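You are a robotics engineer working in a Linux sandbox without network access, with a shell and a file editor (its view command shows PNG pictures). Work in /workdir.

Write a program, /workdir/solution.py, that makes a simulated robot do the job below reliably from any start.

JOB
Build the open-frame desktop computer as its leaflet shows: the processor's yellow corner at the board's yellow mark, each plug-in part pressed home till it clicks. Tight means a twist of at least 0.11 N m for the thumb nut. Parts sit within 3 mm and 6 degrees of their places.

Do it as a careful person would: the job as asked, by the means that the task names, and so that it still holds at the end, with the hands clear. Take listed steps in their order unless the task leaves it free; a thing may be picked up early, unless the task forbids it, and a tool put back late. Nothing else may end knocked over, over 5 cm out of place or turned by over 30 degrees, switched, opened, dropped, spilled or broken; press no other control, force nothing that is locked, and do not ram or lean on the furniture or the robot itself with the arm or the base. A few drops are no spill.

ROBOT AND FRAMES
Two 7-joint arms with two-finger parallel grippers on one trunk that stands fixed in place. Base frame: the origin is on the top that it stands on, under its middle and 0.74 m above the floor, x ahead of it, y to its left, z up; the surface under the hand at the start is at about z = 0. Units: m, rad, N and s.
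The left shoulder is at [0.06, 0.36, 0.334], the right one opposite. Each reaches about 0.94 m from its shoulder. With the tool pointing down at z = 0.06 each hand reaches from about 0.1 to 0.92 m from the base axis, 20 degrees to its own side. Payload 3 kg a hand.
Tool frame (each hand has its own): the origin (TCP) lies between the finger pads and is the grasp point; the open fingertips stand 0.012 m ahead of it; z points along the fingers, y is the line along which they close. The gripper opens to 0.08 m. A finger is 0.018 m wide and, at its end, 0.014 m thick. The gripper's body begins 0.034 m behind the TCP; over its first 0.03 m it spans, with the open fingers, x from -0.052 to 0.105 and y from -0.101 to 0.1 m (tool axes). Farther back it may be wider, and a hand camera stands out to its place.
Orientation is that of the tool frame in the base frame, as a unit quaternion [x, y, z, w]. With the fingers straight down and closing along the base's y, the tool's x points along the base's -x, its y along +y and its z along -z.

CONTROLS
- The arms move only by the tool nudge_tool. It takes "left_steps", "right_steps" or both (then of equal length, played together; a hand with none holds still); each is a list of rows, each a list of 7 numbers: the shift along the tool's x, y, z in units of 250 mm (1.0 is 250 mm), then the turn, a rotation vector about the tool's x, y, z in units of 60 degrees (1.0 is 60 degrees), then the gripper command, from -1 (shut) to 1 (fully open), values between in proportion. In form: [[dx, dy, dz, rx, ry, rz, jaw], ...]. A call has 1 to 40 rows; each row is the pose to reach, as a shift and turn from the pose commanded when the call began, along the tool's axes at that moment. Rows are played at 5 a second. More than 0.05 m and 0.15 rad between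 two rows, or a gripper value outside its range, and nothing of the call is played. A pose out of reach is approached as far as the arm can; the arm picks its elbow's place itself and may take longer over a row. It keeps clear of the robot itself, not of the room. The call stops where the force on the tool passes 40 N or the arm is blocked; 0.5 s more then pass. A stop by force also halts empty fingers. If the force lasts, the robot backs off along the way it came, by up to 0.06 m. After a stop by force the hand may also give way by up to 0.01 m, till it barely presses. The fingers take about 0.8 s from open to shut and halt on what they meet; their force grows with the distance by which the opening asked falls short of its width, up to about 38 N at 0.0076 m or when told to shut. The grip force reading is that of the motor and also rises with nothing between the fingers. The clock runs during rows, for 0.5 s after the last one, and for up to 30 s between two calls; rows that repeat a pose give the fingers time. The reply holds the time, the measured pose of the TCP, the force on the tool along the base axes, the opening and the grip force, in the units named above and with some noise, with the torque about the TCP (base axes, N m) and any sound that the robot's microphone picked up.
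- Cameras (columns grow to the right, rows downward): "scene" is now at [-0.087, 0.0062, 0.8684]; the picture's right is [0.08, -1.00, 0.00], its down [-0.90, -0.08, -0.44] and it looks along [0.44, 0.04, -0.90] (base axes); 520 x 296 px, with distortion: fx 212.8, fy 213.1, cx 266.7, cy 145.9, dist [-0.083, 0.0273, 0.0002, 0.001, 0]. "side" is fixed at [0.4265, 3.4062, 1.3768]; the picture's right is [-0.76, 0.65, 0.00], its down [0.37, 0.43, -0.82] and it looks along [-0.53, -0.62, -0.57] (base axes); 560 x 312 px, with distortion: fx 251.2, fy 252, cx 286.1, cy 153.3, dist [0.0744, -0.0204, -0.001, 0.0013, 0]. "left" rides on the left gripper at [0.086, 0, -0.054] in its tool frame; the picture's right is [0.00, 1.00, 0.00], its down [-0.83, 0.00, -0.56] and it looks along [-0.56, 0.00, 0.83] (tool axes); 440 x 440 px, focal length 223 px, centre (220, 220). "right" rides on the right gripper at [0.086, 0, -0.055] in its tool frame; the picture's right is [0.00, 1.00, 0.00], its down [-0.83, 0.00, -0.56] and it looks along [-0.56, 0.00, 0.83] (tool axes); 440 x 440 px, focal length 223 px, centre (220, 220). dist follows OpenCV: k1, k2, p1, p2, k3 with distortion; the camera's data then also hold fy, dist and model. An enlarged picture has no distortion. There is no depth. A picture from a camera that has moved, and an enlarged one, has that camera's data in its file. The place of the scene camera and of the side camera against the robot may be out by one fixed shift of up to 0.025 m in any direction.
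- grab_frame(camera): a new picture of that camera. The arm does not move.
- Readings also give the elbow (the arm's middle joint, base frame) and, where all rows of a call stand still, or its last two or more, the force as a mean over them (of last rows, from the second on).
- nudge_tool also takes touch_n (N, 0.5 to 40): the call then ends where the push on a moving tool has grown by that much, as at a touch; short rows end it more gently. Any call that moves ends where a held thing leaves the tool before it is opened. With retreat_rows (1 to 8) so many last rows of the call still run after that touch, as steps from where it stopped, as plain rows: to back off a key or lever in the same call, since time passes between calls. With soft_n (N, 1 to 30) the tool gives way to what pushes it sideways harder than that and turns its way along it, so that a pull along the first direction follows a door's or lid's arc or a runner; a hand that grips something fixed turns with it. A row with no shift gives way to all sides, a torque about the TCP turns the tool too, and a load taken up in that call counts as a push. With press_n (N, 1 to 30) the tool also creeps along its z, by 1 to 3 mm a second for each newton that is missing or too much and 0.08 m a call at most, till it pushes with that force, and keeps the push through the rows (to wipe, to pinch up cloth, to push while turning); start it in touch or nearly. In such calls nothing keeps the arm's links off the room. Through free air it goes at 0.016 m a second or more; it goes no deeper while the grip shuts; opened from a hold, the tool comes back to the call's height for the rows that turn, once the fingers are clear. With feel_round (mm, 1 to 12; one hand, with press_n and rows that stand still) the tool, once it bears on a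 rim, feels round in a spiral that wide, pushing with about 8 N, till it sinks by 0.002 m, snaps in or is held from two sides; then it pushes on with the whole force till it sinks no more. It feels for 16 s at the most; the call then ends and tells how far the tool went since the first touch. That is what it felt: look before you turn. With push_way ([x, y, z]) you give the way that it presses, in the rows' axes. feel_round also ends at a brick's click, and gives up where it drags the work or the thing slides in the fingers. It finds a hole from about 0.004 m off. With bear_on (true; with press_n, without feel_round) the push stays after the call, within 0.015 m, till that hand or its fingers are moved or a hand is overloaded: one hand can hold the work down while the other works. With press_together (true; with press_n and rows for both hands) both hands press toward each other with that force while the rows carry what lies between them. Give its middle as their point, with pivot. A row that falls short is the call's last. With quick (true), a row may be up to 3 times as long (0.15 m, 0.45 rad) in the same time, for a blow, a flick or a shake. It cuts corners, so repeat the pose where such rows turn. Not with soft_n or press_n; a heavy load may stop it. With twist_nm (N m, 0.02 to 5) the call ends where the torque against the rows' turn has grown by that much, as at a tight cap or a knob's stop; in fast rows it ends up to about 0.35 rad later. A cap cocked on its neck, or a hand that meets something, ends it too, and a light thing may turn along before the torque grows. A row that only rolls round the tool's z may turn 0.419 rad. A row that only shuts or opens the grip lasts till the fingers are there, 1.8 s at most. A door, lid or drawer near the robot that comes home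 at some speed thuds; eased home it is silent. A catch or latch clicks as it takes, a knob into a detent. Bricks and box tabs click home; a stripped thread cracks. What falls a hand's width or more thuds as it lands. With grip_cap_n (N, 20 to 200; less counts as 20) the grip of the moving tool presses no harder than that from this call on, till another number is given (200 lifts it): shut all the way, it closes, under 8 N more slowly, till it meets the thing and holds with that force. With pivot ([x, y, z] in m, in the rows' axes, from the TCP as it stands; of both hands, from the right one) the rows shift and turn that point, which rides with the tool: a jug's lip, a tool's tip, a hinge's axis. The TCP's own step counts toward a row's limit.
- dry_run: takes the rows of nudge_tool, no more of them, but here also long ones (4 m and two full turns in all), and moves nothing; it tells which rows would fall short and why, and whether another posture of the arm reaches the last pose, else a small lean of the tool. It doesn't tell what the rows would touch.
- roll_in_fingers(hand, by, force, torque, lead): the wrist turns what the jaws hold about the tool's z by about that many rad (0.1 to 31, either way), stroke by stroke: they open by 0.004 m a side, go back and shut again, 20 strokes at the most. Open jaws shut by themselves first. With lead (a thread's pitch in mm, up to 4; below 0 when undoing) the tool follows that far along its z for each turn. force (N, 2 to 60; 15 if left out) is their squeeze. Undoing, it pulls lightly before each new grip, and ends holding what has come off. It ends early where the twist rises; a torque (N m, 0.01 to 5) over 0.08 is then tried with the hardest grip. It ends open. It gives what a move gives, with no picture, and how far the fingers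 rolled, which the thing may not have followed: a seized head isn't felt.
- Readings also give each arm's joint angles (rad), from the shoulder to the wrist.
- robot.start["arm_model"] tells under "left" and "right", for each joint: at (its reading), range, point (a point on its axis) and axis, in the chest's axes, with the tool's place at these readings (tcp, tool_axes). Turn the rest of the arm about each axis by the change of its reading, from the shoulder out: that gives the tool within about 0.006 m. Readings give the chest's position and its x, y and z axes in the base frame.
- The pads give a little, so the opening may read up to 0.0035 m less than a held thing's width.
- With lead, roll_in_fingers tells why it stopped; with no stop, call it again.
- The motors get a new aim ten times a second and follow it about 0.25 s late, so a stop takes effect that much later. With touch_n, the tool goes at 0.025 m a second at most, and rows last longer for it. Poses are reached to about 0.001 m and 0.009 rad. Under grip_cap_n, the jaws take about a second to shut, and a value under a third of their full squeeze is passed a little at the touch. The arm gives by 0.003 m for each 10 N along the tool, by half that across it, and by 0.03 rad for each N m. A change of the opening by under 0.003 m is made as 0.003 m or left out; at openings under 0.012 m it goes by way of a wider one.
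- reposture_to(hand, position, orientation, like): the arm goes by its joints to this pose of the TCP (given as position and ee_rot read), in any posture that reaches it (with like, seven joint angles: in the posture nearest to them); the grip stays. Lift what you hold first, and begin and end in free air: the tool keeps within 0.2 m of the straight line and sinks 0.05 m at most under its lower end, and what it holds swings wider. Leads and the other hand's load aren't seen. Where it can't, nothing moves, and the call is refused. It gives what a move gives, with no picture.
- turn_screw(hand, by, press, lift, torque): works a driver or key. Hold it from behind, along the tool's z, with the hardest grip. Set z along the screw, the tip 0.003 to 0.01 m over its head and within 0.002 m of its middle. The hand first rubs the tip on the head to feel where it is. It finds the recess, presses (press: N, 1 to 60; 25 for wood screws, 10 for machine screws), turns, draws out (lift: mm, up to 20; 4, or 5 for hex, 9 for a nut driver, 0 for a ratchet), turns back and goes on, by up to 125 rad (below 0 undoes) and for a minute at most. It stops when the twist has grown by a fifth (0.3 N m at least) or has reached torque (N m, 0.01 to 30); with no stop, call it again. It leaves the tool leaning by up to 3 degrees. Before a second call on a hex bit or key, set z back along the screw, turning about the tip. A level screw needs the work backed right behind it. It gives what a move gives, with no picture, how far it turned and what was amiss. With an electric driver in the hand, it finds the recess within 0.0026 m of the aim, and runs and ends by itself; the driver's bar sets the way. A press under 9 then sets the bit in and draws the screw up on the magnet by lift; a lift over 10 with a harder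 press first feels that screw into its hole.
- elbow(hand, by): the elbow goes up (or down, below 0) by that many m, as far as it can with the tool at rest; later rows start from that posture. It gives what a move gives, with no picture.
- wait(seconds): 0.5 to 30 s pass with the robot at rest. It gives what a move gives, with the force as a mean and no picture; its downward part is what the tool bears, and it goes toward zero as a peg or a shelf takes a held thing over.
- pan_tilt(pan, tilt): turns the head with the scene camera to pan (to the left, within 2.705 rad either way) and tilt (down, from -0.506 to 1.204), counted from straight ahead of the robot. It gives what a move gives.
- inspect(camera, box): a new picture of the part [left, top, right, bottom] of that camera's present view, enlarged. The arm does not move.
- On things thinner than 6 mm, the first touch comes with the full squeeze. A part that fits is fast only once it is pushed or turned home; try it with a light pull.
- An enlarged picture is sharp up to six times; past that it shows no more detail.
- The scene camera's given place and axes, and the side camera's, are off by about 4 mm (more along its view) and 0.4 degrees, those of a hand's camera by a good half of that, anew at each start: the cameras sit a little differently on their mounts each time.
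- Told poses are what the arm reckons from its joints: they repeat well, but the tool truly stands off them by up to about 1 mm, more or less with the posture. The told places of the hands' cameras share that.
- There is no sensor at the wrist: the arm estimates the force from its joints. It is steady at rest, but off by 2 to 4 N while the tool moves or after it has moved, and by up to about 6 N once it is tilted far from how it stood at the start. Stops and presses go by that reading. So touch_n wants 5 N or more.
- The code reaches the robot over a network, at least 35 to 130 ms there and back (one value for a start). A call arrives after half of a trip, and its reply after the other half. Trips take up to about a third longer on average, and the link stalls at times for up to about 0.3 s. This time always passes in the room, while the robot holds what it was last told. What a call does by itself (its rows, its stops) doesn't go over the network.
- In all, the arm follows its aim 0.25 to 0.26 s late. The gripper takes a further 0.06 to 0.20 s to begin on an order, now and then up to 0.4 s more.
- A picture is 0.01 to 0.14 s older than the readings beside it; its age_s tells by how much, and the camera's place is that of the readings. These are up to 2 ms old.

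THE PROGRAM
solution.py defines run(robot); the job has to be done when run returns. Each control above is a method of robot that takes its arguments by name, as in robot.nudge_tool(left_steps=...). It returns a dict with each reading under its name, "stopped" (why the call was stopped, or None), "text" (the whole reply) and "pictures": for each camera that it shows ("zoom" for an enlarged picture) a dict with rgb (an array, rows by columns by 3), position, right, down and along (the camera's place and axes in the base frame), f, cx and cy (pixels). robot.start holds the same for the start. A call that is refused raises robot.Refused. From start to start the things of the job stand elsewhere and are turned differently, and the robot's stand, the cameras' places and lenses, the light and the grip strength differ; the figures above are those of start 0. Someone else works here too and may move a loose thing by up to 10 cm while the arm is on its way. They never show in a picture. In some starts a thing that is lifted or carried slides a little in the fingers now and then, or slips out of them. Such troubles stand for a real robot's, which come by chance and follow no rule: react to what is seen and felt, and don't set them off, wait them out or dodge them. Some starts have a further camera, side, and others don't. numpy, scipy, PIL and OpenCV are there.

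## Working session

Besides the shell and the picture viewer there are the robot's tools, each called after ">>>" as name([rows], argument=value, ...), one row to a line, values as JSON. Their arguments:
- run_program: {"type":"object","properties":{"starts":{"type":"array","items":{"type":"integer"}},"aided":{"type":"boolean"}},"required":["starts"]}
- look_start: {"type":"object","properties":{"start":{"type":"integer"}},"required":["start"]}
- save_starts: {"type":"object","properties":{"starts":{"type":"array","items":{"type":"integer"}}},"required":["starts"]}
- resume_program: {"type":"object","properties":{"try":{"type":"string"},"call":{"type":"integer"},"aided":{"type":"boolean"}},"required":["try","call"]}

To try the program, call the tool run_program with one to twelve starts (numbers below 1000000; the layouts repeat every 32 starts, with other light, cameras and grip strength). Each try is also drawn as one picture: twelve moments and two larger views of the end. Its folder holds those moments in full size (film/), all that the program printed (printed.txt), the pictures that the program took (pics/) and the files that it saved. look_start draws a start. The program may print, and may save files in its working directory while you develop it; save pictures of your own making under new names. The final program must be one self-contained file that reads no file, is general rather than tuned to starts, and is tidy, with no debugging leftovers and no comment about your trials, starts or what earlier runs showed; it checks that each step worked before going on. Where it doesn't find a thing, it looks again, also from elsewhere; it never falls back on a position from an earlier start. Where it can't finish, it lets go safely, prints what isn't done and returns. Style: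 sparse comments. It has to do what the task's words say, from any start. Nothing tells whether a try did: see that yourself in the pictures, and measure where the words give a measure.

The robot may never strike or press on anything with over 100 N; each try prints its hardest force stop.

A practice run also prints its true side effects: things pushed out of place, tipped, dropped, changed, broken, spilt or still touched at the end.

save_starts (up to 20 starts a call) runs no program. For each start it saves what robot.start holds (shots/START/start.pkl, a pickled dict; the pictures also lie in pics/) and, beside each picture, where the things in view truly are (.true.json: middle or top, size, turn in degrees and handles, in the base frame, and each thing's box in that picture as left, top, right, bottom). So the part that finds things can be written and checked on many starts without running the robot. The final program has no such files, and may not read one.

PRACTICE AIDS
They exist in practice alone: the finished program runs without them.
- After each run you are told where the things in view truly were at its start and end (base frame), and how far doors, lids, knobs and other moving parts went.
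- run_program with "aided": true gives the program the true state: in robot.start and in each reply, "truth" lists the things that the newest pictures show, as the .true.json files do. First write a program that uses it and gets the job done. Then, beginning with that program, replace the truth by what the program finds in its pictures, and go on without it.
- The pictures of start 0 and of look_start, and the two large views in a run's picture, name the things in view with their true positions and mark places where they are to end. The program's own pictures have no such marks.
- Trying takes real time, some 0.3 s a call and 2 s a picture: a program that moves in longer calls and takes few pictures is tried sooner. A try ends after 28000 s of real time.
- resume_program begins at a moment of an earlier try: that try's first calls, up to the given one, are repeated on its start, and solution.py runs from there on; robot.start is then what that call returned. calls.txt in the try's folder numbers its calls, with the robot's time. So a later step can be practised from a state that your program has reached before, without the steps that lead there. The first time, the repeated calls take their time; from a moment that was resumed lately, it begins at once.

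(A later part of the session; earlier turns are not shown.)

```bash
cd /workdir && cat dev/p2_stray.py; cat sk.py t44.py t40.py
```

```text
# ---------------------------------------------------------------- finding a part that may lie any way up

class Relief:
    """The heights of the known things, on a grid over the bench."""
    GRAIN = 2.0

    def __init__(self, things, bounds):
        self.origin = bounds[0]
        x, y = np.meshgrid(*(np.arange(a, b, self.GRAIN) for a, b in bounds.T), indexing='ij')
        self.points = np.stack([x, y, 0 * x], -1)
        for shape, T in things:
            corners = apply(T, shape.points)[:, :2]
            under = ((self.points[..., :2] > corners.min(0)) & (self.points[..., :2] < corners.max(0))).all(-1)
            eye = np.r_[corners.mean(0), 1e5]
            rays = unit(self.points[under] * (1, 1, 0) - eye)
            far = shape.cast(apply(inv(T), eye), rays @ T[:3, :3])[0]
            self.points[under, 2] = np.maximum(self.points[under, 2], eye[2] + rays[:, 2] * far)
        self.heights = cv2.erode(self.points[..., 2].astype(np.float32), np.ones((3, 3)))

    def gap(self, P):
        """How far each set of points could sink."""
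        i, j = np.moveaxis(np.round((P[..., :2] - self.origin) / self.GRAIN).astype(int), -1, 0)
        return (P[..., 2] - self.heights[i.clip(0, len(self.heights) - 1), j.clip(0, self.heights.shape[1] - 1)]).min(-1)


@functools.lru_cache(None)
def skin(part):
    """Points spread over the part, from its middle, with their paints and their normals scaled by area."""
    half, rows = part.shape.half, []
    counts = np.ceil(2 * half / np.sqrt(half @ np.roll(half, 1) / 28)).astype(int).clip(2)
    for axis, side in itertools.product(range(3), (-1, 1)):
        cuts = [(2 * np.arange(n) + 1 - n) / n * h if k != axis else [0] for k, (n, h) in enumerate(zip(counts, half))]
        way, cell = side * np.eye(3)[axis], np.delete(2 * half / counts, axis).prod()
        rays = unit(np.array(list(itertools.product(*cuts))) - 1e5 * way)
        far, paint, _ = part.shape.cast(part.shape.middle + 1e5 * way, rays)
        rows += [np.r_[1e5 * way + d * ray, cell * way, p] for d, ray, p in zip(far, rays, paint) if np.isfinite(d)]
    rows = np.array(rows, np.float32)
    return rows[:, :3], rows[:, 3:6], rows[:, 6].astype(int)


class Trace:
    """Where in a view each of a part's paints shows better than the known things explain, in patches no bigger than the part."""

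    def __init__(self, view, part):
        sight, self.view = Sight(view), view
        uv = np.stack(np.meshgrid(*(np.arange(0, n, 2.0) for n in view.size)), -1)
        tones, under = sight.at(uv)
        under = np.where(KNOWN[under], under, PAINTS.index('black'))
        other = np.min([np.where(cv2.dilate(np.uint8(under == p), np.ones((5, 5))), paint_distance(tones, p), 6)
                        for p in np.unique(under)], 0)
        self.far = sight.far[sight.cell(uv)]
        self.maps = np.zeros((len(PAINTS), *under.shape), np.float32)
        for p in np.unique(part.shape.paint[KNOWN[part.shape.paint]]):
            self.maps[p] = np.clip((other - paint_distance(tones, p)) / 4, -1, 1) * min(1.0, 0.4 + norm(TONES[p, 1:]))
        if FINS in part.shape.paint:
            self.maps[FINS] = 0.6 * cv2.morphologyEx(np.float32(likeness(tones, FINS, under)), cv2.MORPH_OPEN, np.ones((8, 8)))
        span = 3.5 * np.sqrt(np.sort(part.shape.half)[1:].prod())
        side = int(span * view.f / norm(view.on_level(view.size / 2, 10) - view.T[:3, 3])) | 1
        for shows in self.maps:
            sprawl = cv2.blur(np.maximum(shows, 0), (side, side))
            shows *= np.where(shows > 0, np.clip(1.5 - sprawl / 0.3, 0, 1), 1)

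    def cells(self, P):
        """The points' places in the maps, and whether they are in sight."""
        uv = self.view.project(P)
        j, i = np.moveaxis((uv / 2 + 0.5).astype(int).clip(0, np.array(self.far.shape[::-1]) - 1), -1, 0)
        return i, j, self.view.inside(uv) & (norm(P - self.view.T[:3, 3], axis=-1) < self.far[i, j] + 6)


def traces_on(relief, traces, part):
    """The places where the part's paints show most."""
    P = relief.points + (0, 0, 1.5 * part.shape.half.min())
    total, count = np.zeros(P.shape[:2]), 0.7
    for trace in traces:
        i, j, seen = trace.cells(P)
        total, count = total + seen * trace.maps.max(0)[i, j], count + seen
    size = int(np.sort(part.shape.half)[1] / relief.GRAIN) * 2 + 1
    heat = cv2.GaussianBlur(total / count * (P[..., 2] < 110), (0, 0), size / 3)
    tops = np.argwhere(heat >= cv2.dilate(heat, np.ones((2 * size + 1, 2 * size + 1))))
    return [P[i, j] for i, j in sorted(tops, key=lambda ij: -heat[ij[0], ij[1]])[:6] if heat[i, j] > 0.25 * heat.max()]


def shown(traces, part, R, middles):
    """How well the part's paints show if it is turned by each of R about each of these middles."""
    points, normals, paints = skin(part)
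    P, total = points @ R.transpose(0, 2, 1) + middles[:, None], 0.0
    for trace in traces:
        i, j, seen = trace.cells(P)
        area = np.maximum(0, (unit(trace.view.T[:3, 3] - middles)[:, None] @ R)[:, 0] @ normals.T)
        total += (seen * area * trace.maps[paints, i, j]).sum(1)
    return total / (np.abs(normals).sum() / 6 * max(1, len(traces)))


def settle(relief, traces, part, place, reach, count=1500):
    """Lets many poses round the place compete; gives the best for each way up as (score, pose)."""
    traces = [trace for trace in traces if trace.cells(place + (0, 0, 20))[2]][:4]
    rng, lying = np.random.default_rng(0), Rotation.from_matrix([T[:3, :3] for T in ANY_WAY])

    def judged(turns, spots):
        R = turns.as_matrix().astype(np.float32)
        middles = spots - np.outer(relief.gap(skin(part)[0] @ R.transpose(0, 2, 1) + spots[:, None] * (1, 1, 0)), (0, 0, 1))
        unlikely = 0.006 * np.abs(spots[:, 2]) + 0.03 * (1 - np.abs(R[:, 2]).max(1)) ** 0.5
        return shown(traces, part, R, middles) - unlikely, middles

    turns = Rotation.from_rotvec(np.outer(rng.uniform(0, 7, 3 * count), (0, 0, 1))) * lying[rng.integers(6, size=3 * count)]
    turns = Rotation.from_rotvec(rng.normal(size=(3 * count, 3)) * rng.choice((0, 0.3), (3 * count, 1))) * turns
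    spots = np.r_[place[:2], 0] + rng.normal(size=(3 * count, 3)) * (reach / 2, reach / 2, 0)
    for spread in 0.2 * 0.72 ** np.arange(8):
        scores, _ = judged(turns, spots)
        ups = (turns.as_matrix()[:, 2] @ lying.as_matrix()[:, 2].T).argmax(1)
        best = np.concatenate([ids[np.argsort(-scores[ids])[:int(100 * spread) + 2]] for ids in map(np.flatnonzero, ups == np.c_[:6])])
        heirs, noise = np.resize(best, count), rng.normal(size=(count, 6)) * spread * (np.c_[:count] >= len(best))
        noise *= rng.random((count, 6)) < 0.6
        turns = Rotation.from_rotvec(noise[:, :3] * min(2, 35 / part.radius + 0.4)) * turns[heirs]
        spots = spots[heirs] + noise[:, 3:] * (20 + part.radius / 4)
    turns, spots = turns[:len(best)], spots[:len(best)]
    (scores, middles), found = judged(turns, spots), []
    for k in np.argsort(-scores):
        T = pose(*middles[k]) @ twist(np.r_[0, 0, 0, turns[k].as_rotvec(degrees=True)]) @ pose(*-part.shape.middle)
        if all(T[2, :3] @ other[2, :3] < 0.9 for _, other in found):
            found.append((scores[k], T))
    return found


def flattened(relief, part, T):
    """The pose next to T in which the part lies level on what is under it."""
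    middle, up = apply(T, part.shape.middle), np.eye(3)[np.abs(T[2, :3]).argmax()] * np.sign(T[2, :3])
    if part.turns == 0 and abs(T[2, 2]) < 0.7:
        up = unit(T[2, :3] * (1, 1, 0))
    turn = Rotation.align_vectors([(0, 0, 1)], [T[:3, :3] @ up])[0].as_rotvec(degrees=True)
    T = pose(*middle) @ twist(np.r_[0, 0, 0, turn]) @ pose(*-middle) @ T
    return shifted(T, z=-relief.gap(apply(T, np.vstack([part.shape.points, part.shape.middle + skin(part)[0]]))))


def pin_down(relief, views, part, place, hints=()):
    """The part's pose from close views of the place, with a score; `hints` are poses that it may well have."""
    traces, starts, options = [Trace(view, part) for view in views], [], []
    found = settle(relief, traces, part, place, 6 + part.radius / 3)
    for guess in [T for score, T in found[:4] if score > 0.5 * found[0][0]]:
        for T in [guess] + [guess @ turn for turn in part.rivals if (guess @ turn)[2, :3] @ guess[2, :3] > 0.7]:
            level = flattened(relief, part, T)
            starts.append((T, (3, 3, 0), (3, 3, 3, 6, 6, 5), 0))
            if near(level @ pose(*part.shape.middle), T @ pose(*part.shape.middle), 7, 25):
                starts.append((level, (3, 3, 0), (3, 3, 0.4, 0, 0, 5), 0.06))
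    starts += [(T, (6, 6, 6), (3, 3, 3, 2, 2, 3), 0.04) for T in hints]
    for T, spans, free, bonus in starts:
        middle, spin = apply(T, part.shape.middle), min(5.0, 130 / part.radius)
        guesses = [turned(T, middle, rz=k * spin) for k in range(-3, 4) if part.turns or abs(T[2, 2]) < 0.9 or k == 0]
        fit = search(part.shape, guesses, views, grid(spans, 1.5), free, 'table', 1.6, pose(*middle))
        paints = shown(traces, part, fit.T[None, :3, :3], apply(fit.T, [part.shape.middle]))[0]
        paints = np.clip(paints, 0.3 if part in DRAB else -1, 1.2)
        options.append((fit.score + bonus + 0.5 * paints - 0.3 * off_colour(part.shape, fit.T, views), fit.T))
        log('    option', paints, fit.score, options[-1][0], bonus, show(fit.T))  #dbg
    return max(options, key=lambda option: option[0], default=(0, None))


"""sk.py RUN file... : views and trace maps of seek/pin dumps -> v/a.png"""
import sys; sys.path.insert(0,'dev')
from off import *
def log(*a): print(*a)
ims=[]
for pat in sys.argv[2:]:
    for f in sorted(glob.glob(f'runs/{sys.argv[1]}*/{pat}*.pk')):
        sh,T0,T,vs,n=case(f); part=globals()[n]
        for v in vs[:3]: ims.append(overlay(v,[(sh,T)] if 'pin' in f else [],1.0,g=.8).copy())
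        for v in vs[:3]:
            t=Trace(v,part); ps=[p for p in np.unique(sh.paint) if KNOWN[p]][:3]
            m=np.zeros((*t.far.shape,3)); 
            for k,p in enumerate(ps): m[...,k]=t.maps[p].clip(0,1)
            ims.append(cv2.resize((m*255).astype(np.uint8),(440,440)))
        print(f,[PAINTS[p] for p in ps])
sheet(ims,'v/a.png',6,.6)
import sys; sys.path.insert(0,'/workdir/dev')
exec(open('/workdir/t40.py').read().split("_log=log")[0])
rows=[]
for f in sys.argv[1:]:
    part,G,T,vs,st=case('runs/'+f)
    top=[];bot=[]
    for v in vs[:3]:
        t=Trace(v,part); m=t.maps.max(0)+np.minimum(0,t.maps.min(0))
        im=np.uint8(np.clip(128+127*m,0,255)); im=cv2.resize(im,(440,440),interpolation=cv2.INTER_NEAREST)
        top.append(cv2.resize(np.asarray(v.rgb)[...,::-1],(440,440))); bot.append(np.dstack([im]*3))
    rows+= [np.hstack(top),np.hstack(bot)]
cv2.imwrite('v/a.png',np.vstack(rows))
import sys,time; sys.path.insert(0,'/workdir/dev')
exec(open('/workdir/dev/ck.py').read())
def case(f):
    d=pickle.load(open(f,'rb')); sh=lambda n: globals()[n].shape if isinstance(n,str) else Shape([Solid(p,c,weight=0) for p,c in n])
    vs=[View(dict(rgb=v['rgb'],f=v['f'],cx=v['c'][0]+.5,cy=v['c'][1]+.5),v['T'],[(sh(n),X) for n,X in v['others']]) for v in d['views']]
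    return globals()[d['shape']],d['T0'],d['T'],vs,[(sh(n),X) for n,X in d['views'][0]['others'] if isinstance(n,str)]
_log=log
def test(f):
    global log
    lines=[]; log=lambda *a: lines.append(' '.join(str(round(float(x),2)) if isinstance(x,(float,np.floating)) else ','.join('%.0f'%v for v in x) if isinstance(x,np.ndarray) else str(x) for x in a))
    t0=time.time(); part,G,T,vs,st=case(f); b=state(f.split('/')[1],'survey').bench
    rel=Relief(st,b.bounds)
    if 'seek' in f:
        L=b.leads(rel,vs,part); return '%s %s %.0fs'%(f,lines[-1],time.time()-t0)
    G=list(G); mid=apply(G[0] if len(G) else T,part.shape.middle)
    s,X=pin_down(rel,vs,part,mid,G)
    return '%s %s lead %s -> %.2f %s mid %s %.0fs'%(f,part.name,mid.round(),s,show(X).round(),apply(X,part.shape.middle).round(),time.time()-t0)+('\n'+'\n'.join(lines) if V else '')
V='-v' in sys.argv
if __name__=='__main__':
    with multiprocessing.Pool(2) as P:
        for l in P.imap(test,[f for a in sys.argv[1:] if a!='-v' for f in sorted(glob.glob('runs/'+a))]): print(l,flush=True)
```

```bash
cd /workdir && python3 t44.py 042_start42/1248_seek.pk 042_start42/1260_pin.pk && ls runs/042_start42/*.png runs/042_start42/film | head -30; grep -n -i -E "leads|option|FOUND" runs/042_start42/log.txt | tail -n +1 | sed -n '1,5p' | cut -c1-200
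```

```text
runs/042_start42/film.png

runs/042_start42/film:
00_0s.png
01_91s.png
02_198s.png
03_391s.png
04_752s.png
05_1037s.png
06_1279s.png
07_1761s.png
08_2410s.png
09_2962s.png
10_3476s.png
11_3931s.png
9:found graphics card 0.89 160.1,-173.6,17.0,90.0,0.0,-21.1
10:found fan 0.9 525.6,-73.6,0.1,0.0,0.0,1.9
11:found drive 1.17 531.1,-306.0,-0.0,0.0,0.0,65.0
12:found processor block 1.16 530.0,120.0,0.0,0.0,0.0,89.9
13:found processor 1.01 476.4,209.5,-0.0,0.0,0.0,79.5
```

View /workdir/v/a.png

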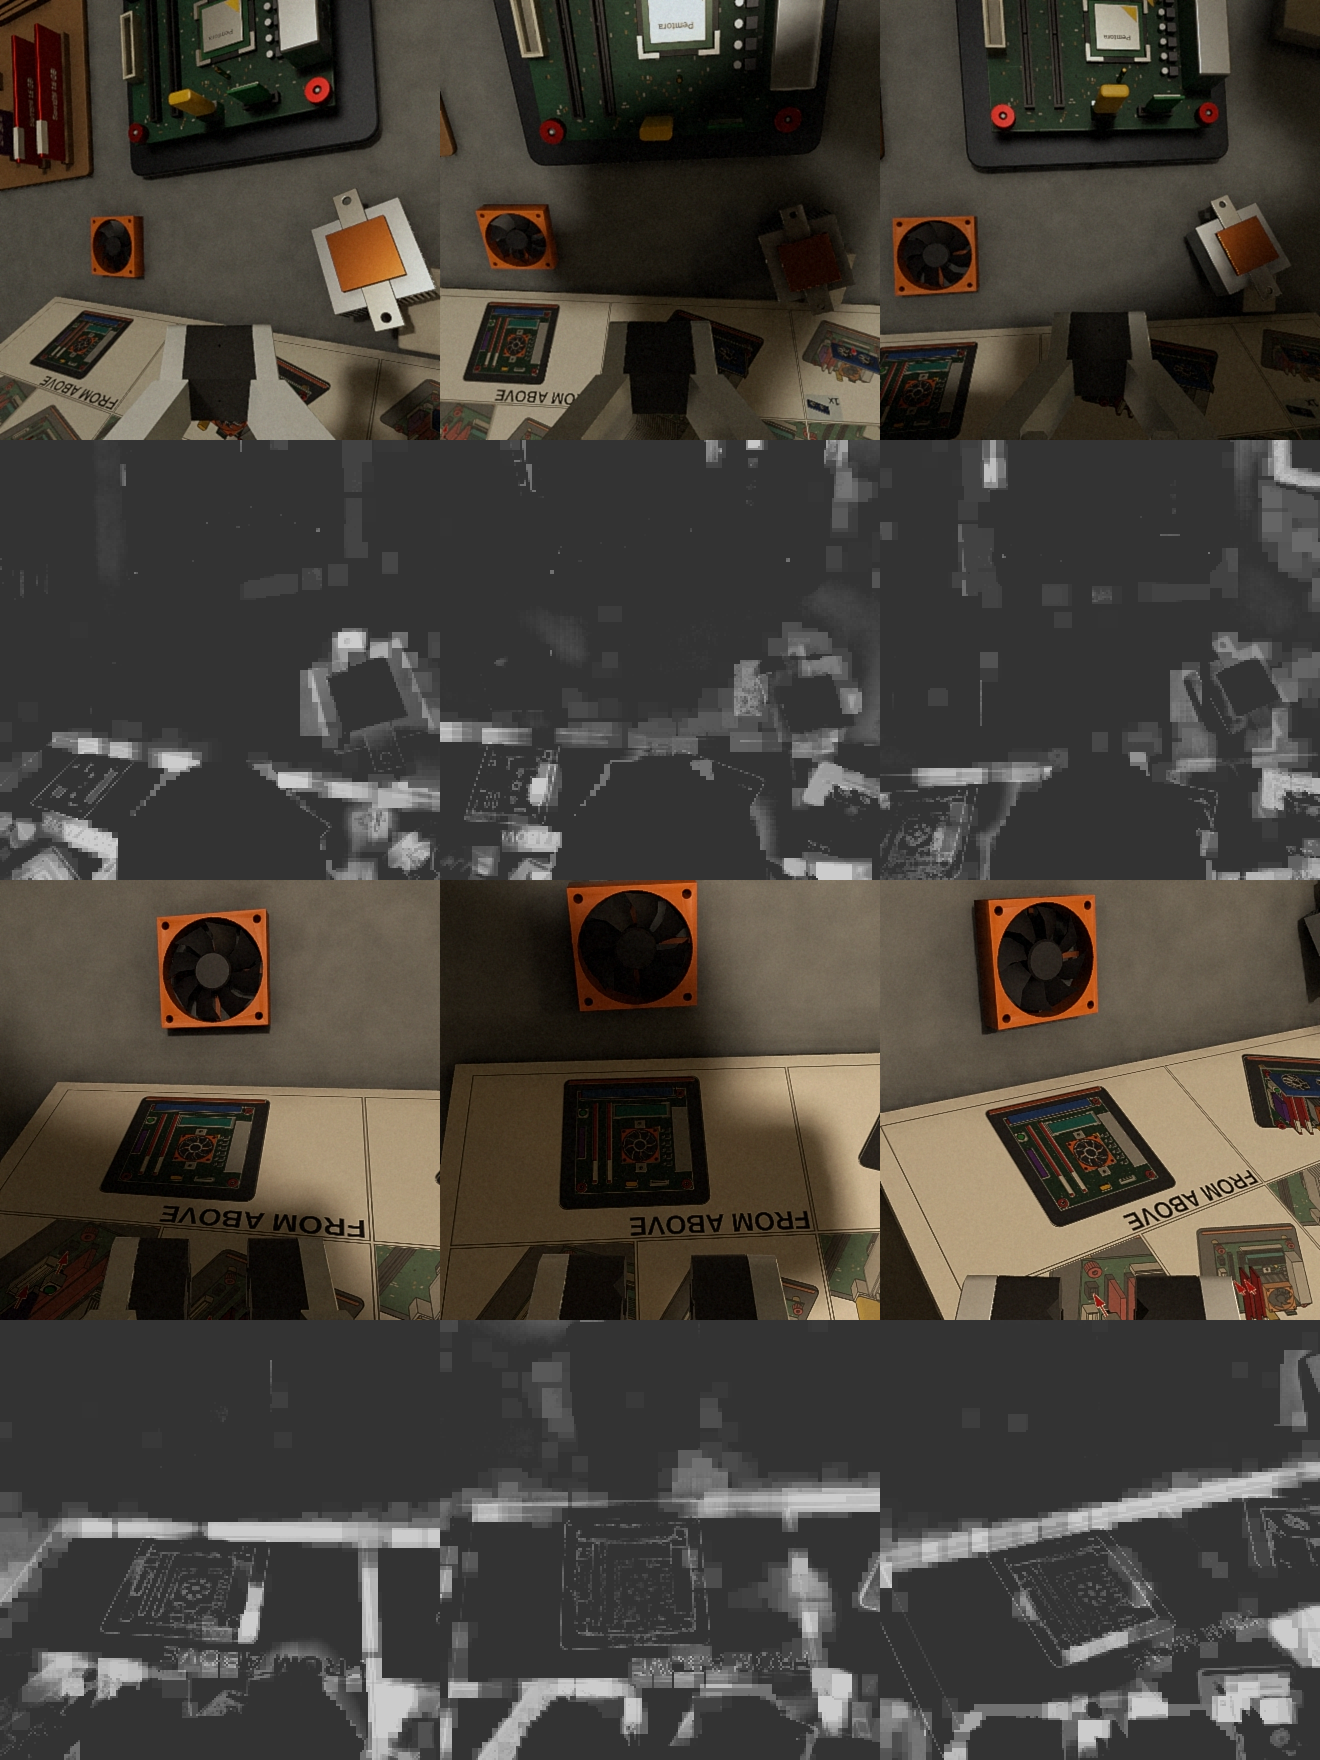

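```bash
cd /workdir && cat dev/p2_parts.py; ls runs/042_start42 | grep -v pk; python3 t44.py 042_start42/1301_pin.pk 042_start42/1311_pin.pk >/dev/null; grep -n -E "leads|option|FOUND" runs/042_start42/log.txt | cut -c1-220 | tail -n 150 | head -70
```

```text
# ---------------------------------------------------------------- the parts
# Each has its origin under its middle, with x to the right, y to the rear and z up as the leaflet draws it.

SIGNS = list(itertools.product((-1, 1), (-1, 1)))
UPRIGHT, UPSIDE_DOWN = [pose()], [pose(rx=180)]
ON_X, ON_Y = [pose(ry=90), pose(ry=-90)], [pose(rx=90), pose(rx=-90)]
ANY_WAY = UPRIGHT + UPSIDE_DOWN + ON_X + ON_Y
FLIPS, QUARTERS = [pose(rx=180), pose(ry=180), pose(rz=180)], [pose(rz=90), pose(rz=180), pose(rz=270)]
STUDS = [(76 * x, 76 * y) for x, y in SIGNS]
BOARD_ON_STAND = 23.0


class Part:
    """`body`: the box to grip; `turns`: its symmetry about z (0 if round); `rests`: how it is laid out;
    `rivals`: turns about its middle that leave it looking nearly the same."""

    def __init__(self, name, solids, body=None, turns=1, rests=UPRIGHT, rivals=(), step=1.5):
        self.name, self.shape, self.turns = name, Shape(solids, step), turns
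        self.body = None if body is None else np.reshape(body, (3, 2)).astype(float)
        self.rests = list(rests)
        self.rivals = [pose(*self.shape.middle) @ turn @ pose(*-self.shape.middle) for turn in rivals]
        self.radius = self.shape.radius

    def balls(self, T):
        """Balls that cover the part at pose T."""
        counts = np.ceil(self.shape.half / 14).astype(int)
        cell = self.shape.half / counts
        middles = list(itertools.product(*((2 * np.arange(n) + 1 - n) * c for n, c in zip(counts, cell))))
        return np.c_[apply(T, self.shape.middle + middles), np.full(len(middles), norm(cell))]


def overturned(part):
    return pose(*part.shape.middle, rx=180) @ pose(*-part.shape.middle)


def block(x, y, a, b, z0, z1, paint, **more):
    return box(x - a, x + a, y - b, y + b, z0, z1, paint, **more)


def socket(x, y, a, b, top, wall, paint, foot=0.0):
    return [block(x, y, a, b, foot, top, paint), block(x, y, a - wall, b - wall, top, top + 0.02, 'mouth')]


def ring(r, height, paint):
    return [lathe(0, 0, [(r - 0.5, 0), (r, 0.5), (r, height - 0.5), (r - 0.5, height)], paint, 32, crease=50),
            disc(0, 0, 2.8, height + 0.03, 'mouth', 20, weight=0.4), disc(0, 0, 2.8, -0.01, 'mouth', 20, weight=0.4)]


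def corner_mark(x, y, z):
    return prism([(x, y), (x + 12, y), (x, y + 12)], z, z + 0.05, 'yellow')


def board_solids():
    solids = [block(0, 0, 85, 85, -3, 0, 'pcb'), box(-85, -60.3, -51.2, 56, -0.5, 30, 'steel', bevel=0.6),
              block(-14, -47, 43, 10.7, 0, 3, 'black'), block(-10, 12, 23.75, 23.75, 0, 3, 'black'),
              block(-10, 12, 17.1, 17.1, 0, 3.05, 'gold'), corner_mark(-41.35, -19.33, 0)]
    solids += [disc(x, y, 5.5, 0.03, 'gold') for x, y in STUDS]
    for row in [(-36, 73, 13.4, 3.7, 7, 1.6, 'black'), (4, 73, 9.15, 5.4, 12, 1.8, 'steel'),
                (35, 4, 3.5, 66, 7.4, 1.55, 'black'), (56, 4, 3.5, 66, 7.4, 1.55, 'black'),
                (77, 4, 6.5, 27, 12, 1.85, 'cream'), (76, -46, 5.35, 7.9, 9, 1.6, 'black'),
                (-11, -71, 45, 3.9, 11.5, 2.1, 'cream')]:
        solids += socket(*row)
    for a, b in SIGNS:
        solids += [block(-10 + 22.85 * a, 12 + 18.05 * b, 1.45, 6.25, 3, 5.9, 'steel'),
                   block(-10 + 18.05 * a, 12 + 22.85 * b, 6.25, 1.45, 3, 5.9, 'steel'),
                   block(-14 + 38.2 * a, -47 + 12.15 * b, 6.1, 0.85, 0, 7.3, 'black')]
    for a in (-1, 1):
        solids += [block(-14 + 43.05 * a, -47, 1.25, 13, 0, 7.3, 'black'),
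                   lathe(-10, 12 + 36.5 * a, [(1.8, 0), (1.8, 17), (0.8, 19)], 'gold', 12)]
    for y in range(-12, 44, 11):
        solids += [block(-52.4, y, 3.25, 3.25, 0, 6, 'frame'), lathe(-45, y, [(2.5, 0), (2.5, 5.7)], 'steel', 12)]
    return solids


def holder_solids():
    solids = [prism(rounded(-115, 115, -117.5, 117.5, 6), 0, 8, 'rack')]
    for x, y, a, b, top in [(-88, 35, 6.5, 68.5, 15), (-50, 35, 6.5, 68.5, 15), (-5, 60, 8.8, 29.3, 18),
                            (85, 73, 15.4, 6, 14), (85, 25, 11.4, 7.5, 18), (0, -97.3, 59.5, 3.4, 19.5)]:
        solids.append(block(x, y, a, b, 8, top, 'rack'))
    return solids + socket(35, -12, 8, 10.4, 15.5, 5.2, 'rack', 8) + socket(-20, -85, 47.5, 6.7, 17, 5.4, 'rack', 8)


LEAFLET = Part('leaflet', [block(0, 148.5, 210, 148.5, -2, 0, 'white').moved(pose(rx=63))], step=6)
MAT = Part('mat', [box(-620, 630, -900, 0, -2, 0, 'table')], step=6)
FOOTING = Part('robot', [lathe(0, 0, [(54, 0), (54, 20), (44, 70)], 'frame'), box(-80, 68, -30, 30, 60, 135, 'black')] + [
    solid.moved(pose(60, y)) for y in (-360, 360) for solid in (
        prism([(14, -96), (14, 96), (-140, -74), (-140, 74)], 0, 16, 'white'),
        Solid([(*p, z) for x, r, z in ((0, 74, 0), (0, 74, 30), (0, 57, 140), (-90, 66, 0), (-90, 60, 95))
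               for p in circle(x, 0, r)], 'white'),
        lathe(0, 0, [(58, 140), (58, 333)], 'white'))], step=5)
FRAME = Part('frame', [prism(rounded(-107.1, 107.1, -107.1, 107.1, 11.6), 1.6, 11.9, 'frame'),
                       box(-100.4, 100.4, -105.3, -97.4, 12, 12.2, 'stripe')]
             + [lathe(x, y, [(2.1, 12), (2.1, 36.7), (1.05, 38.2)], 'white', 16) for x, y in STUDS], step=2)
STUD = Part('stud', [lathe(0, 0, [(2.1, 0), (2.1, 7.7), (1.05, 9.2)], 'white')], step=0.5)
HOLDER = Part('card holder', holder_solids(), step=2.5)
PAD = Part('processor block', [block(0, 0, 16, 26, 0, 14, 'white', bevel=0.6)], turns=2)
REST = Part('board rest', [block(0, 0, 60, 60, 0, 20, 'white', weight=0.01)])
BOARD = Part('main board', board_solids(), (-85, -60.3, -51.2, 56, 7, 30))
SPACER = Part('spacer', ring(6, 14, 'gold'), (-6, 6, -6, 6, 0, 14), 0, step=0.7)
NUT = Part('thumb nut', ring(7.95, 10, 'red'), (-8, 8, -8, 8, 0, 10), 0, step=0.7)
DRIVE = Part('drive', [block(0, 0, 40, 9.9, 0, 2.1, 'black'), block(0, 0, 40, 9.8, 2.1, 9, 'teal')]
             + [block(0, 4.5 * k, 40, 0.78, 9, 12.8, 'teal') for k in range(-2, 3)],
             (-40, 40, -10, 10, 0, 12.8), 2)
PROCESSOR = Part('processor', [block(0, 0, 20, 20, 0, 1.4, 'pcb'), block(0, 0, 16.5, 16.5, 1.4, 4.5, 'steel', bevel=0.35),
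                               corner_mark(-15, -15, 4.5)],
                 (-16.5, 16.5, -16.5, 16.5, 1.4, 4.5), rivals=QUARTERS, step=1)
STICK = Part('boot stick', [block(0, 0, 6, 2.3, 0, 10, 'steel'), block(0, 0, 9, 4, 9.5, 41.8, 'yellow', bevel=1.2)],
             (-9, 9, -4, 4, 11, 42), 2, rivals=FLIPS[:1], step=1)
WIRELESS = Part('wireless card', [block(0, 0, 10.5, 0.8, 0, 4, 'gold'), block(0, 0, 10.5, 0.8, 4, 32, 'green'),
                                  box(-9.4, 9.4, -3.1, -0.8, 9, 28, 'steel')],
                (-10.4, 10.4, -3.2, 0.8, 8, 32), rivals=FLIPS, step=1)
SINK = Part('heat sink', [block(3.06 * k, 0, 0.55, 28, 8, 34, 'fins', weight=1.0 if abs(k) == 9 else 0.25) for k in range(-9, 10)]
            + [block(0, 0, 28, 28, 4.3, 8, 'fins'), block(0, 0, 18, 18, 0, 4.3, 'steel', weight=0),
               block(0, 0, 8, 42.5, 4.3, 7.4, 'steel')]
            + [disc(0, y, 2.75, 7.43, 'mouth', 16) for y in (-36.5, 36.5)]
            + [lathe(23.5 * a, 23.5 * b, [(1.4, 34), (1.4, 39), (1, 40)], 'steel', 12) for a, b in SIGNS],
            (-28, 28, -28, 28, 8, 34), 2)
FAN = Part('fan', [block(0, 0, 28, 28, 0, 14, 'orange'), disc(0, 0, 25.8, 14.03, 'black', 48),
                   disc(0, 0, 25.8, -0.01, 'black', 48), block(0, 0, 26, 1.5, -0.1, 0, 'orange'), block(0, 0, 1.5, 26, -0.1, 0, 'orange')]
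           + [disc(23.5 * a, 23.5 * b, 2.1, z, 'mouth', 12) for a, b in SIGNS for z in (14.03, -0.01)],
           (-28, 28, -28, 28, 0, 14), 4)
MEMORY = Part('memory module', [block(0, 0, 0.7, 63, 0, 4, 'gold'), block(0, 0, 0.7, 63, 4, 7, 'pcb'),
                                block(0, 0, 3, 66.5, 6.3, 33.8, 'red'), box(-3.25, 3.25, 29.8, 62.3, 27, 34, 'white')],
              (-3, 3, -66, 66, 7, 33.7), rivals=FLIPS)
POWER = Part('power module', [block(0, 0, 3.4, 24, 0, 11, 'black'), block(0, 0, 4.5, 25, 10.5, 40, 'purple', bevel=0.6)],
             (-4.5, 4.5, -25, 25, 11, 40), 2, rivals=FLIPS[:1])
BUTTON = Part('power button', [block(0, 0, 2.45, 5, 0, 8, 'black'), block(0, 0, 7.9, 7.9, 7.9, 24, 'white', bevel=0.8),
                               lathe(0, 0, [(5.4, 24), (5.4, 25.5)], 'green')],
              (-8, 8, -8, 8, 8, 24), 2, ON_X[:1] + ON_Y[:1], QUARTERS[:1], step=0.8)
CARD = Part('graphics card', [box(-58, 92, -0.8, 1.8, 9, 66, 'black'), block(0, 0, 42, 0.8, 4.2, 9, 'black'),
                              box(-42, -31.1, -0.8, 0.8, 0, 4.2, 'gold'), box(-28.9, 42, -0.8, 0.8, 0, 4.2, 'gold'),
                              box(-54, 90, -17, -0.8, 11, 65.5, 'blue', bevel=0.8), box(-59.3, -58, -17, 1.8, 9, 70, 'steel')],
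            (-54, 90, -17, 1.8, 9, 66), 1, ON_Y[:1])

DRAB = CARD, SINK, BUTTON  # their colours tell little
IN_HOLDER = [(MEMORY, pose(-88, 35, 9)), (MEMORY, pose(-50, 35, 9)), (POWER, pose(-5, 60, 9)),
             (STICK, pose(85, 25, 9)), (WIRELESS, pose(85, 73, 9))]
STOCKED = Part('card holder', HOLDER.shape.solids + [s.moved(T) for part, T in IN_HOLDER for s in part.shape.solids], step=2.5)


calls.txt
film
film.png
full.txt
log.txt
pics
printed.txt
solution.py
543:    option 0.3 0.29 0.41 0.04 573.6,218.0,23.5,-15.7,89.7,-12.1
544:    option 0.3 0.29 0.41 0.04 572.2,217.0,25.0,-8.1,89.3,-2.6
545:    option 0.3 0.25 0.37 0.04 573.8,203.6,27.6,-0.6,88.7,8.6
546:    option 0.3 0.2 0.27 0 636.2,177.3,110.4,-95.1,-71.3,89.1
547:    option 0.3 0.2 0.32 0.06 639.3,171.4,116.1,-10.3,-90.0,0.0
548:    option 0.3 0.21 0.27 0 638.7,170.9,111.1,95.6,66.8,-104.8
549:    option 0.3 0.2 0.33 0.06 636.3,177.9,116.1,-175.1,90.0,0.0
550:    option 0.3 0.28 0.41 0.04 570.7,213.6,24.0,-8.1,88.2,-0.9
551:    option 0.3 0.28 0.4 0.04 576.6,200.3,21.5,125.0,-89.0,53.1
552:    option 0.3 0.26 0.38 0.04 573.3,205.1,25.9,-39.5,88.4,-33.0
553:    option 0.3 0.29 0.41 0.04 575.9,200.7,21.5,117.8,-89.1,59.4
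554:leads heat sink 4.0,584.2,208.7,28.1,90.0 3.8,-2.8,-473.5,29.4,83.5 3.8,117.8,-447.7,30.3,37.1 3.6,582.6,222.5,28.1,90.0 3.1,583.8,198.0,28.1,90.0 3.1,590.3,-54.6,42.5,90.0
555:    option 0.3 0.17 0.21 0 -13.8,-470.0,17.7,15.0,-8.3,-97.0
556:    option 0.3 0.17 0.27 0.06 -17.4,-462.9,11.7,-0.0,-0.0,-102.8
557:    option 0.3 0.18 0.19 0 3.3,-465.5,52.1,-120.2,6.9,-85.0
558:    option 0.3 0.21 0.22 0 3.8,-464.1,55.6,115.7,9.5,88.6
559:    option 0.3 0.25 0.3 0 -6.8,-467.7,41.4,-156.2,60.9,-161.7
560:    option 0.3 0.2 0.29 0.04 -19.2,-478.4,24.1,21.9,-82.0,175.9
561:    option 0.3 0.15 0.19 0.04 -26.5,-476.4,36.1,90.9,-0.1,98.3
562:    option 0.3 0.2 0.28 0.04 -31.8,-489.1,25.6,-115.7,89.4,-121.9
563:    option 0.3 0.21 0.29 0.04 -23.3,-474.7,31.2,-24.3,88.7,-26.2
564:    option 0.3 0.18 0.3 0.04 103.1,-433.5,18.0,-19.8,33.2,-77.8
565:    option 0.3 0.21 0.33 0.04 566.7,196.7,38.9,91.2,0.2,-91.9
566:    option 0.3 0.26 0.38 0.04 562.5,209.0,41.5,-89.6,1.0,-157.1
567:    option 0.3 0.25 0.37 0.04 565.7,227.5,48.1,90.9,-0.6,2.3
568:    option 0.3 0.23 0.36 0.04 568.4,213.7,35.4,-132.7,89.0,143.7
569:leads heat sink 5.8,574.6,194.9,31.8,79.0 5.4,586.8,204.6,28.1,90.0 5.2,588.2,221.5,28.1,90.0 5.0,521.1,156.8,20.0,180.0 4.8,585.6,210.2,28.1,90.0 4.6,588.2,221.9,28.1,90.0
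570:    option 0.3 0.23 0.31 0 628.8,188.8,147.6,155.6,28.2,-65.6
571:    option 0.3 0.18 0.25 0 629.9,189.4,122.8,103.6,33.9,-104.2
572:    option 0.3 0.24 0.37 0.04 593.4,186.4,34.4,22.9,-78.0,-58.4
573:    option 0.3 0.27 0.39 0.04 568.6,205.3,21.3,85.1,88.7,75.8
574:    option 0.3 0.29 0.41 0.04 571.6,214.9,21.7,-175.3,89.7,-170.0
575:    option 0.3 0.27 0.39 0.04 566.1,196.2,30.8,117.7,-88.6,51.7
576:    option 0.3 0.21 0.25 0 -3.4,-490.7,45.4,127.2,13.6,102.6
577:    option 0.3 0.24 0.27 0 -6.0,-478.0,46.7,-131.5,-10.2,-86.1
578:    option 0.3 0.13 0.16 0 -25.0,-509.7,10.3,22.1,-13.3,-79.0
579:    option 0.3 0.17 0.26 0.04 -15.4,-483.4,24.9,47.4,-89.3,98.8
580:    option 0.3 0.16 0.24 0.04 -12.9,-478.0,34.4,179.3,89.3,149.1
581:    option 0.3 0.19 0.28 0.04 -5.2,-468.6,22.6,41.0,89.6,8.9
582:    option 0.3 0.19 0.28 0.04 -9.4,-469.3,21.3,13.7,-89.3,135.0
583:    option 0.3 0.23 0.33 0.04 54.4,-439.6,24.3,-36.7,49.5,-93.3
584:leads heat sink 4.9,586.1,224.4,28.1,90.0 4.6,585.6,210.8,28.1,90.0 4.3,521.0,157.8,20.0,180.0 4.2,0.5,-475.7,28.1,90.0 4.2,584.7,201.8,28.1,90.0 4.1,586.1,224.3,28.1,90.0
585:    option 0.3 0.24 0.36 0.04 576.6,196.9,45.4,91.7,0.4,-95.2
586:    option 0.3 0.23 0.35 0.04 557.0,217.2,41.3,90.9,-0.7,-0.1
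587:    option 0.3 0.22 0.34 0.04 562.0,174.7,36.8,-90.3,-0.3,8.8
588:    option 0.3 0.23 0.37 0.04 544.8,173.0,34.9,77.2,89.0,167.6
589:    option 0.3 0.29 0.32 0 -4.0,-462.4,45.3,-150.7,56.9,-158.0
590:    option 0.3 0.24 0.28 0 -5.0,-473.4,45.5,142.2,-52.8,37.4
591:    option 0.3 0.2 0.21 0 -29.8,-472.2,9.2,11.4,-9.2,-93.1
592:    option 0.3 0.17 0.24 0.06 -33.6,-465.2,11.6,0.0,-0.0,-92.1
593:    option 0.3 0.18 0.19 0 -9.3,-468.8,41.0,-118.4,0.4,-90.7
594:    option 0.3 0.22 0.31 0.04 -11.3,-460.0,22.7,-149.5,-89.4,-62.0
595:    option 0.3 0.18 0.26 0.04 -7.1,-474.3,14.7,-37.9,-0.7,-107.5
596:    option 0.3 0.19 0.23 0.04 4.1,-453.1,35.6,89.5,0.3,35.6
597:    option 0.3 0.17 0.26 0.04 -3.6,-447.2,27.6,-137.7,89.8,-176.8
598:    option 0.3 0.12 0.03 0 -13.1,-427.4,154.4,-87.4,1.1,-95.4
599:    option 0.3 0.22 0.29 0.04 -20.7,-460.9,26.0,17.6,-89.3,131.8
600:    option 0.3 0.25 0.3 0.04 -2.0,-452.6,38.9,90.6,0.4,54.7
601:    option 0.3 0.2 0.28 0.04 -1.0,-450.5,26.1,113.8,89.5,71.8
602:    option 0.3 0.22 0.31 0.04 8.7,-445.4,37.2,89.4,0.7,44.3
604:leads heat sink 3.0,583.0,-67.9,42.5,90.0 2.9,588.0,-53.0,43.9,90.0 2.7,578.7,-65.8,42.5,90.0 2.6,587.7,-69.5,42.5,90.0 2.5,575.5,-55.4,42.5,90.0 2.3,585.0,-58.0,28.1,90.0
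605:    option 0.3 0.26 0.32 0 645.2,-28.2,170.1,125.0,-81.5,-48.3
606:    option 0.3 0.29 0.4 0.04 600.5,-84.2,40.9,90.9,1.3,-122.1
607:    option 0.3 0.2 0.33 0.04 592.6,-41.0,40.0,-124.6,-89.0,-170.9
608:    option 0.3 0.25 0.37 0.04 597.6,-79.8,35.5,-91.2,-0.1,56.2
609:    option 0.3 0.25 0.36 0.04 598.3,-87.0,37.8,-90.5,-0.2,54.2
610:    option 0.3 0.23 0.28 0 633.4,-26.2,136.4,101.8,-23.1,-57.1
611:    option 0.3 0.2 0.25 0 632.3,-20.3,134.9,-99.9,41.0,131.1
612:    option 0.3 0.25 0.31 0 630.0,-24.2,145.0,78.2,-75.4,-4.4
613:    option 0.3 0.27 0.38 0.06 628.8,-26.9,151.0,64.5,-90.0,0.0
```

```bash
cd /workdir && cat dev/p0_base.py dev/p2_find.py
```

```text
"""Builds the open-frame desktop computer. Lengths are in mm, angles in degrees unless named otherwise."""
import contextlib
import functools
import itertools

import cv2
import numpy as np
from scipy.ndimage import median_filter, percentile_filter
from scipy.spatial import ConvexHull
from scipy.spatial.transform import Rotation

norm = np.linalg.norm


class Trouble(Exception):
    pass


class Lost(Exception):
    """The part at hand is not where it was thought to be."""


# ---------------------------------------------------------------- poses

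def pose(x=0.0, y=0.0, z=0.0, rx=0.0, ry=0.0, rz=0.0):
    T = np.eye(4)
    T[:3, :3] = Rotation.from_euler('xyz', [rx, ry, rz], degrees=True).as_matrix()
    T[:3, 3] = x, y, z
    return T


def twist(v):
    T = np.eye(4)
    T[:3, :3] = Rotation.from_rotvec(v[3:], degrees=True).as_matrix()
    T[:3, 3] = v[:3]
    return T


def untwist(T):
    return np.r_[T[:3, 3], Rotation.from_matrix(T[:3, :3]).as_rotvec(degrees=True)]


def inv(T):
    S = np.eye(4)
    S[:3, :3] = T[:3, :3].T
    S[:3, 3] = -T[:3, :3].T @ T[:3, 3]
    return S


def rigid(T):
    return twist(untwist(T))


def apply(T, P):
    return np.asarray(P, float) @ T[:3, :3].T + T[:3, 3]


def shifted(T, x=0.0, y=0.0, z=0.0):
    return pose(x, y, z) @ T


def turned(T, about, **angles):
    return pose(*about, **angles) @ pose(*-np.asarray(about)) @ T


def yaw_of(T):
    return np.degrees(np.arctan2(T[1, 0], T[0, 0]))


def tilt_of(T):
    return np.degrees(np.arccos(np.clip(T[2, 2], -1, 1)))


def wrap(angle, period=360.0):
    return (angle + period / 2) % period - period / 2


def unit(v):
    return v / np.maximum(norm(v, axis=-1, keepdims=True), 1e-9)


def gap(A, B):
    d = untwist(inv(A) @ B)
    return norm(d[:3]), norm(d[3:])


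def near(A, B, shift, turn):
    return bool((np.array(gap(A, B)) < (shift, turn)).all())


# ---------------------------------------------------------------- finding parts in a picture

def paint_distance(tones, paint):
    """Squared distance from a paint, which may look paler or stronger, and darker or brighter, than it is."""
    hue, grey = TONES[paint, 1:] - TONES[TABLE, 1:], tones[..., 1:3] - TONES[TABLE, 1:]
    strong = norm(hue)
    share = np.clip(grey @ hue / (strong ** 2 + 1e-6), 0.5, 1.3)
    off = norm(grey - share[..., None] * hue, axis=-1) / (0.1 + 0.12 * strong)
    glare = (tones[..., 0] > 5.25) & (paint == GOLD)
    return np.minimum(np.where(glare, 1.0, 9.0),
                      off ** 2 + ((tones[..., 0] - TONES[paint, 0]) / (0.3 + 0.45 * min(strong, 1.0))) ** 2)


def likeness(tones, paint, under):
    """From -1 to 1: is this tone rather the paint, or what would be seen there without it?"""
    if paint == FINS:
        return np.clip(np.minimum(2 * np.log(tones[..., 3] / 1.7), 3 - 0.5 * paint_distance(tones, paint)), -1, 1)
    other = np.zeros(tones.shape[:-1])
    for p in np.unique(under):
        other = np.where(under == p, paint_distance(tones, p), other)
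    return np.clip((np.minimum(other, 6.0) - paint_distance(tones, paint)) / 4, -1, 1)


class Sight:
    """A view with the light taken out, judged by the things known to be in it."""

    def __init__(self, view):
        self.view = view
        u, v = np.meshgrid(*(np.arange(2, n, 5.0) for n in view.size))
        uv = np.stack([u, v], -1)
        far, paint, _, which = view.cast(uv.reshape(-1, 2), view.others)
        self.far, self.under = far.reshape(u.shape), np.where(which < 0, TABLE, paint).reshape(u.shape)
        light = view.sample(uv, 1.5) - TONES[self.under]
        self.light = np.stack([median_filter(light[..., k], 27, mode='mirror') for k in range(3)], -1)
        cast = np.median(light[..., 1:], (0, 1))
        self.light[..., 1:] = self.light[..., 1:].clip(cast - 0.15, cast + 0.15)
        rough = cv2.GaussianBlur(np.abs(view.tones(0.6)[..., 0] - view.tones(2.0)[..., 0]), (0, 0), 2.0)[2::5, 2::5]
        self.rough = (rough + 1e-3) / (percentile_filter(rough, 20, 27, mode='mirror') + 2e-3)

    def cell(self, uv):
        j, i = np.moveaxis(np.clip(np.round((uv - 2) / 5).astype(int), 0, np.array(self.under.shape[::-1]) - 1), -1, 0)
        return i, j

    def at(self, uv):
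        i, j = self.cell(uv)
        return np.concatenate([self.view.sample(uv) - self.light[i, j], self.rough[i, j, None]], -1), self.under[i, j]

    def painted(self, shape, T):
        """How well the faces of the shape at pose T show their paints, and what share of it is in sight."""
        corners = self.view.project(apply(T, shape.points))
        uv = np.random.default_rng(0).uniform(corners.min(0), corners.max(0), (900, 2))
        whole = (self.view.cast(uv, [(shape, T)])[3] == 0).sum()
        uv = uv[self.view.inside(uv)]
        _, paint, normal, which = self.view.cast(uv, [(shape, T)] + self.view.others)
        tones, under = self.at(uv)
        weight = (which == 0) * (0.3 + np.maximum(normal[:, 2], 0))
        total, count = 0.0, 1e-6
        for p in np.unique(paint[(which == 0) & TELLING[paint]]):
            w = weight * (paint == p)
            total += w @ likeness(tones, p, under) / np.sqrt(w.sum())
            count += np.sqrt(w.sum())
        return total / count, (which == 0).sum() / (whole + 1)


class TopView:
    """A picture redrawn as a map of the bench, on which outlines are looked for."""
    LEVEL = 10.0

    def __init__(self, sight, grain, bounds):
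        self.sight, self.grain, view = sight, grain, sight.view
        corners = view.on_level(np.array([(0, 0), (0, 1), (1, 0), (1, 1)]) * view.size, self.LEVEL)[:, :2]
        self.origin = np.maximum(corners.min(0), bounds[0])
        counts = np.maximum((np.minimum(corners.max(0), bounds[1]) - self.origin) // grain, 4).astype(int)
        x, y = np.meshgrid(*(np.arange(2 * n) * grain / 2 for n in counts), indexing='ij')
        uv = view.project(np.stack([x + self.origin[0], y + self.origin[1], 0 * x + self.LEVEL], -1))
        self.seen = view.inside(uv)[::2, ::2]
        self.tones, self.under = sight.at(uv[::2, ::2])
        dx, dy = np.gradient(cv2.GaussianBlur(view.sample(uv), (0, 0), 0.7), axis=(0, 1))
        steps = [soft(2 * norm(dx * np.cos(a) + dy * np.sin(a), axis=-1)) for a in np.arange(8, dtype=np.float32) * np.pi / 8]
        self.layers = {k: self.seen * cv2.dilate(steps[k] - 0.6 * steps[k - 4], np.ones((3, 3)))[::2, ::2] for k in range(8)}

    def layer(self, key):
        if key not in self.layers:
            self.layers[key] = (self.seen * likeness(self.tones, PAINTS.index(key), self.under)).astype(np.float32)
        return self.layers[key]

    def matches(self, part, rest, most):
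        """The best few poses of the part as it lies that way up, each with a score."""
        T, points, angles, paints, weights = stencil(part, rest)
        eye = self.sight.view.T[:3, 3]
        flat = points[:, :2] * ((eye[2] - self.LEVEL) / (eye[2] - points[:, 2:])) / self.grain
        pad = int(norm(flat, axis=1).max()) + 2
        layers = {key: np.pad(self.layer(key), pad) for key in [*range(8), *set(paints)]}
        span = 360 / max(1, part.turns) if abs(rest[2, 2]) > 0.9 else 360
        count = 1 if part.turns == 0 and abs(rest[2, 2]) > 0.9 else int(np.clip(pad * 2.6, 24, 90) * span / 360)
        (n, m), scores = self.seen.shape, []
        for yaw in np.arange(count) * span / count:
            keys = np.round((angles + yaw) / 22.5).astype(int) % 8
            total = np.zeros((n, m), np.float32)
            for (i, j), key, w in zip(np.round(flat @ pose(rz=yaw)[:2, :2].T).astype(int) + pad, [*keys, *paints], weights):
                total += w * layers[key][i:i + n, j:j + m]
            scores.append(total)
        best, turn = np.max(scores, 0), np.argmax(scores, 0)
        tops = np.argwhere((best >= cv2.dilate(best, np.ones((7, 7)))) & self.seen)
        found = []
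        for i, j in sorted(tops, key=lambda ij: -best[ij[0], ij[1]])[:most]:
            spot = np.r_[self.origin + self.grain * np.array([i, j]), self.LEVEL]
            spot = eye + (spot - eye) * (eye[2] - np.median(points[:, 2])) / (eye[2] - self.LEVEL)
            found.append((best[i, j], pose(spot[0], spot[1], rz=turn[i, j] * span / count) @ T))
        return found


def level_under(point, things):
    down = np.array([[0.0, 0.0, -1.0]])
    drops = [shape.cast(apply(inv(T), (point[0], point[1], 900)), down @ T[:3, :3])[0][0] for shape, T in things]
    return 900 - min(drops + [900])


def spot(top, part, rests):
    """Places where the part seems to lie in one of these ways, as (score, pose)."""
    sight, view, found = top.sight, top.sight.view, []
    for rest in rests:
        for match, T in top.matches(part, rest, 4 if part.turns else 8):
            middle, eye = apply(T, part.shape.middle), view.T[:3, 3]
            level = level_under(middle, view.others)
            if match < 0.42 or level > 16:
                continue
            T = shifted(T, *((eye - middle) * level / (eye[2] - middle[2])))
            spin = 5 if part.turns or abs(rest[2, 2]) < 0.9 else 0
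            fit = refine(part.shape, T, [view], (3, 3, 2, 1, 1, spin), 'table', pose(*apply(T, part.shape.middle)),
                         top.grain * np.array([1.5, 1.0, 0.7, 0.6]))
            paints, share = sight.painted(part.shape, fit.T)
            if share > 0.45:
                middle, height = apply(fit.T, part.shape.middle), apply(T, part.shape.middle)[2]
                middle = eye + (middle - eye) * (eye[2] - height) / (eye[2] - middle[2])
                T = pose(*middle, rz=yaw_of(fit.T @ inv(T))) @ pose(*-apply(T, part.shape.middle)) @ T
                found.append((0.5 * match + (0.4 * fit.score + 0.15 * paints) * share, T))
    return sorted(found, key=lambda pair: -pair[0])


def laid(part, rest):
    points = apply(rest, part.shape.points)
    low, high = points.min(0), points.max(0)
    return shifted(rest, -(low[0] + high[0]) / 2, -(low[1] + high[1]) / 2, -low[2])


def stencil(part, rest):
    """Edge points with their directions and face points with their paints, as seen from straight above."""
    T, rng = laid(part, rest), np.random.default_rng(1)
    f = 200 * 2000 / part.radius
    view = View(dict(rgb=np.zeros((440, 440, 3)), f=f, cx=220, cy=220), pose(0.1, 0.1, 2000, rx=180))
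    outline = Outline(part.shape, T, view, 'table', 3000)
    edges = np.searchsorted(np.cumsum(outline.weight), (np.arange(56) + 0.5) / 56 * outline.weight.sum())
    uv = rng.uniform(20, 420, (3000, 2))
    far, paint, _, which = view.cast(uv, [(part.shape, T)])
    faces, shares = [], []
    for p in np.unique(paint[(which == 0) & TELLING[paint]]):
        ids = np.flatnonzero((paint == p) & (which == 0))
        faces += list(ids[:round(0.4 * np.sqrt(len(ids)))])
    points = np.vstack([apply(T, outline.points[edges]), view.T[:3, 3] + view.rays(uv[faces]) * far[faces, None]])
    angles = np.degrees(np.arctan2(-outline.across[edges, 1], outline.across[edges, 0]))
    weights = np.r_[np.full(56, 1 / 56), np.full(len(faces), 0.5 / max(1, len(faces)))].astype(np.float32)
    return T, points, angles, [PAINTS[p] for p in paint[faces]], weights
```

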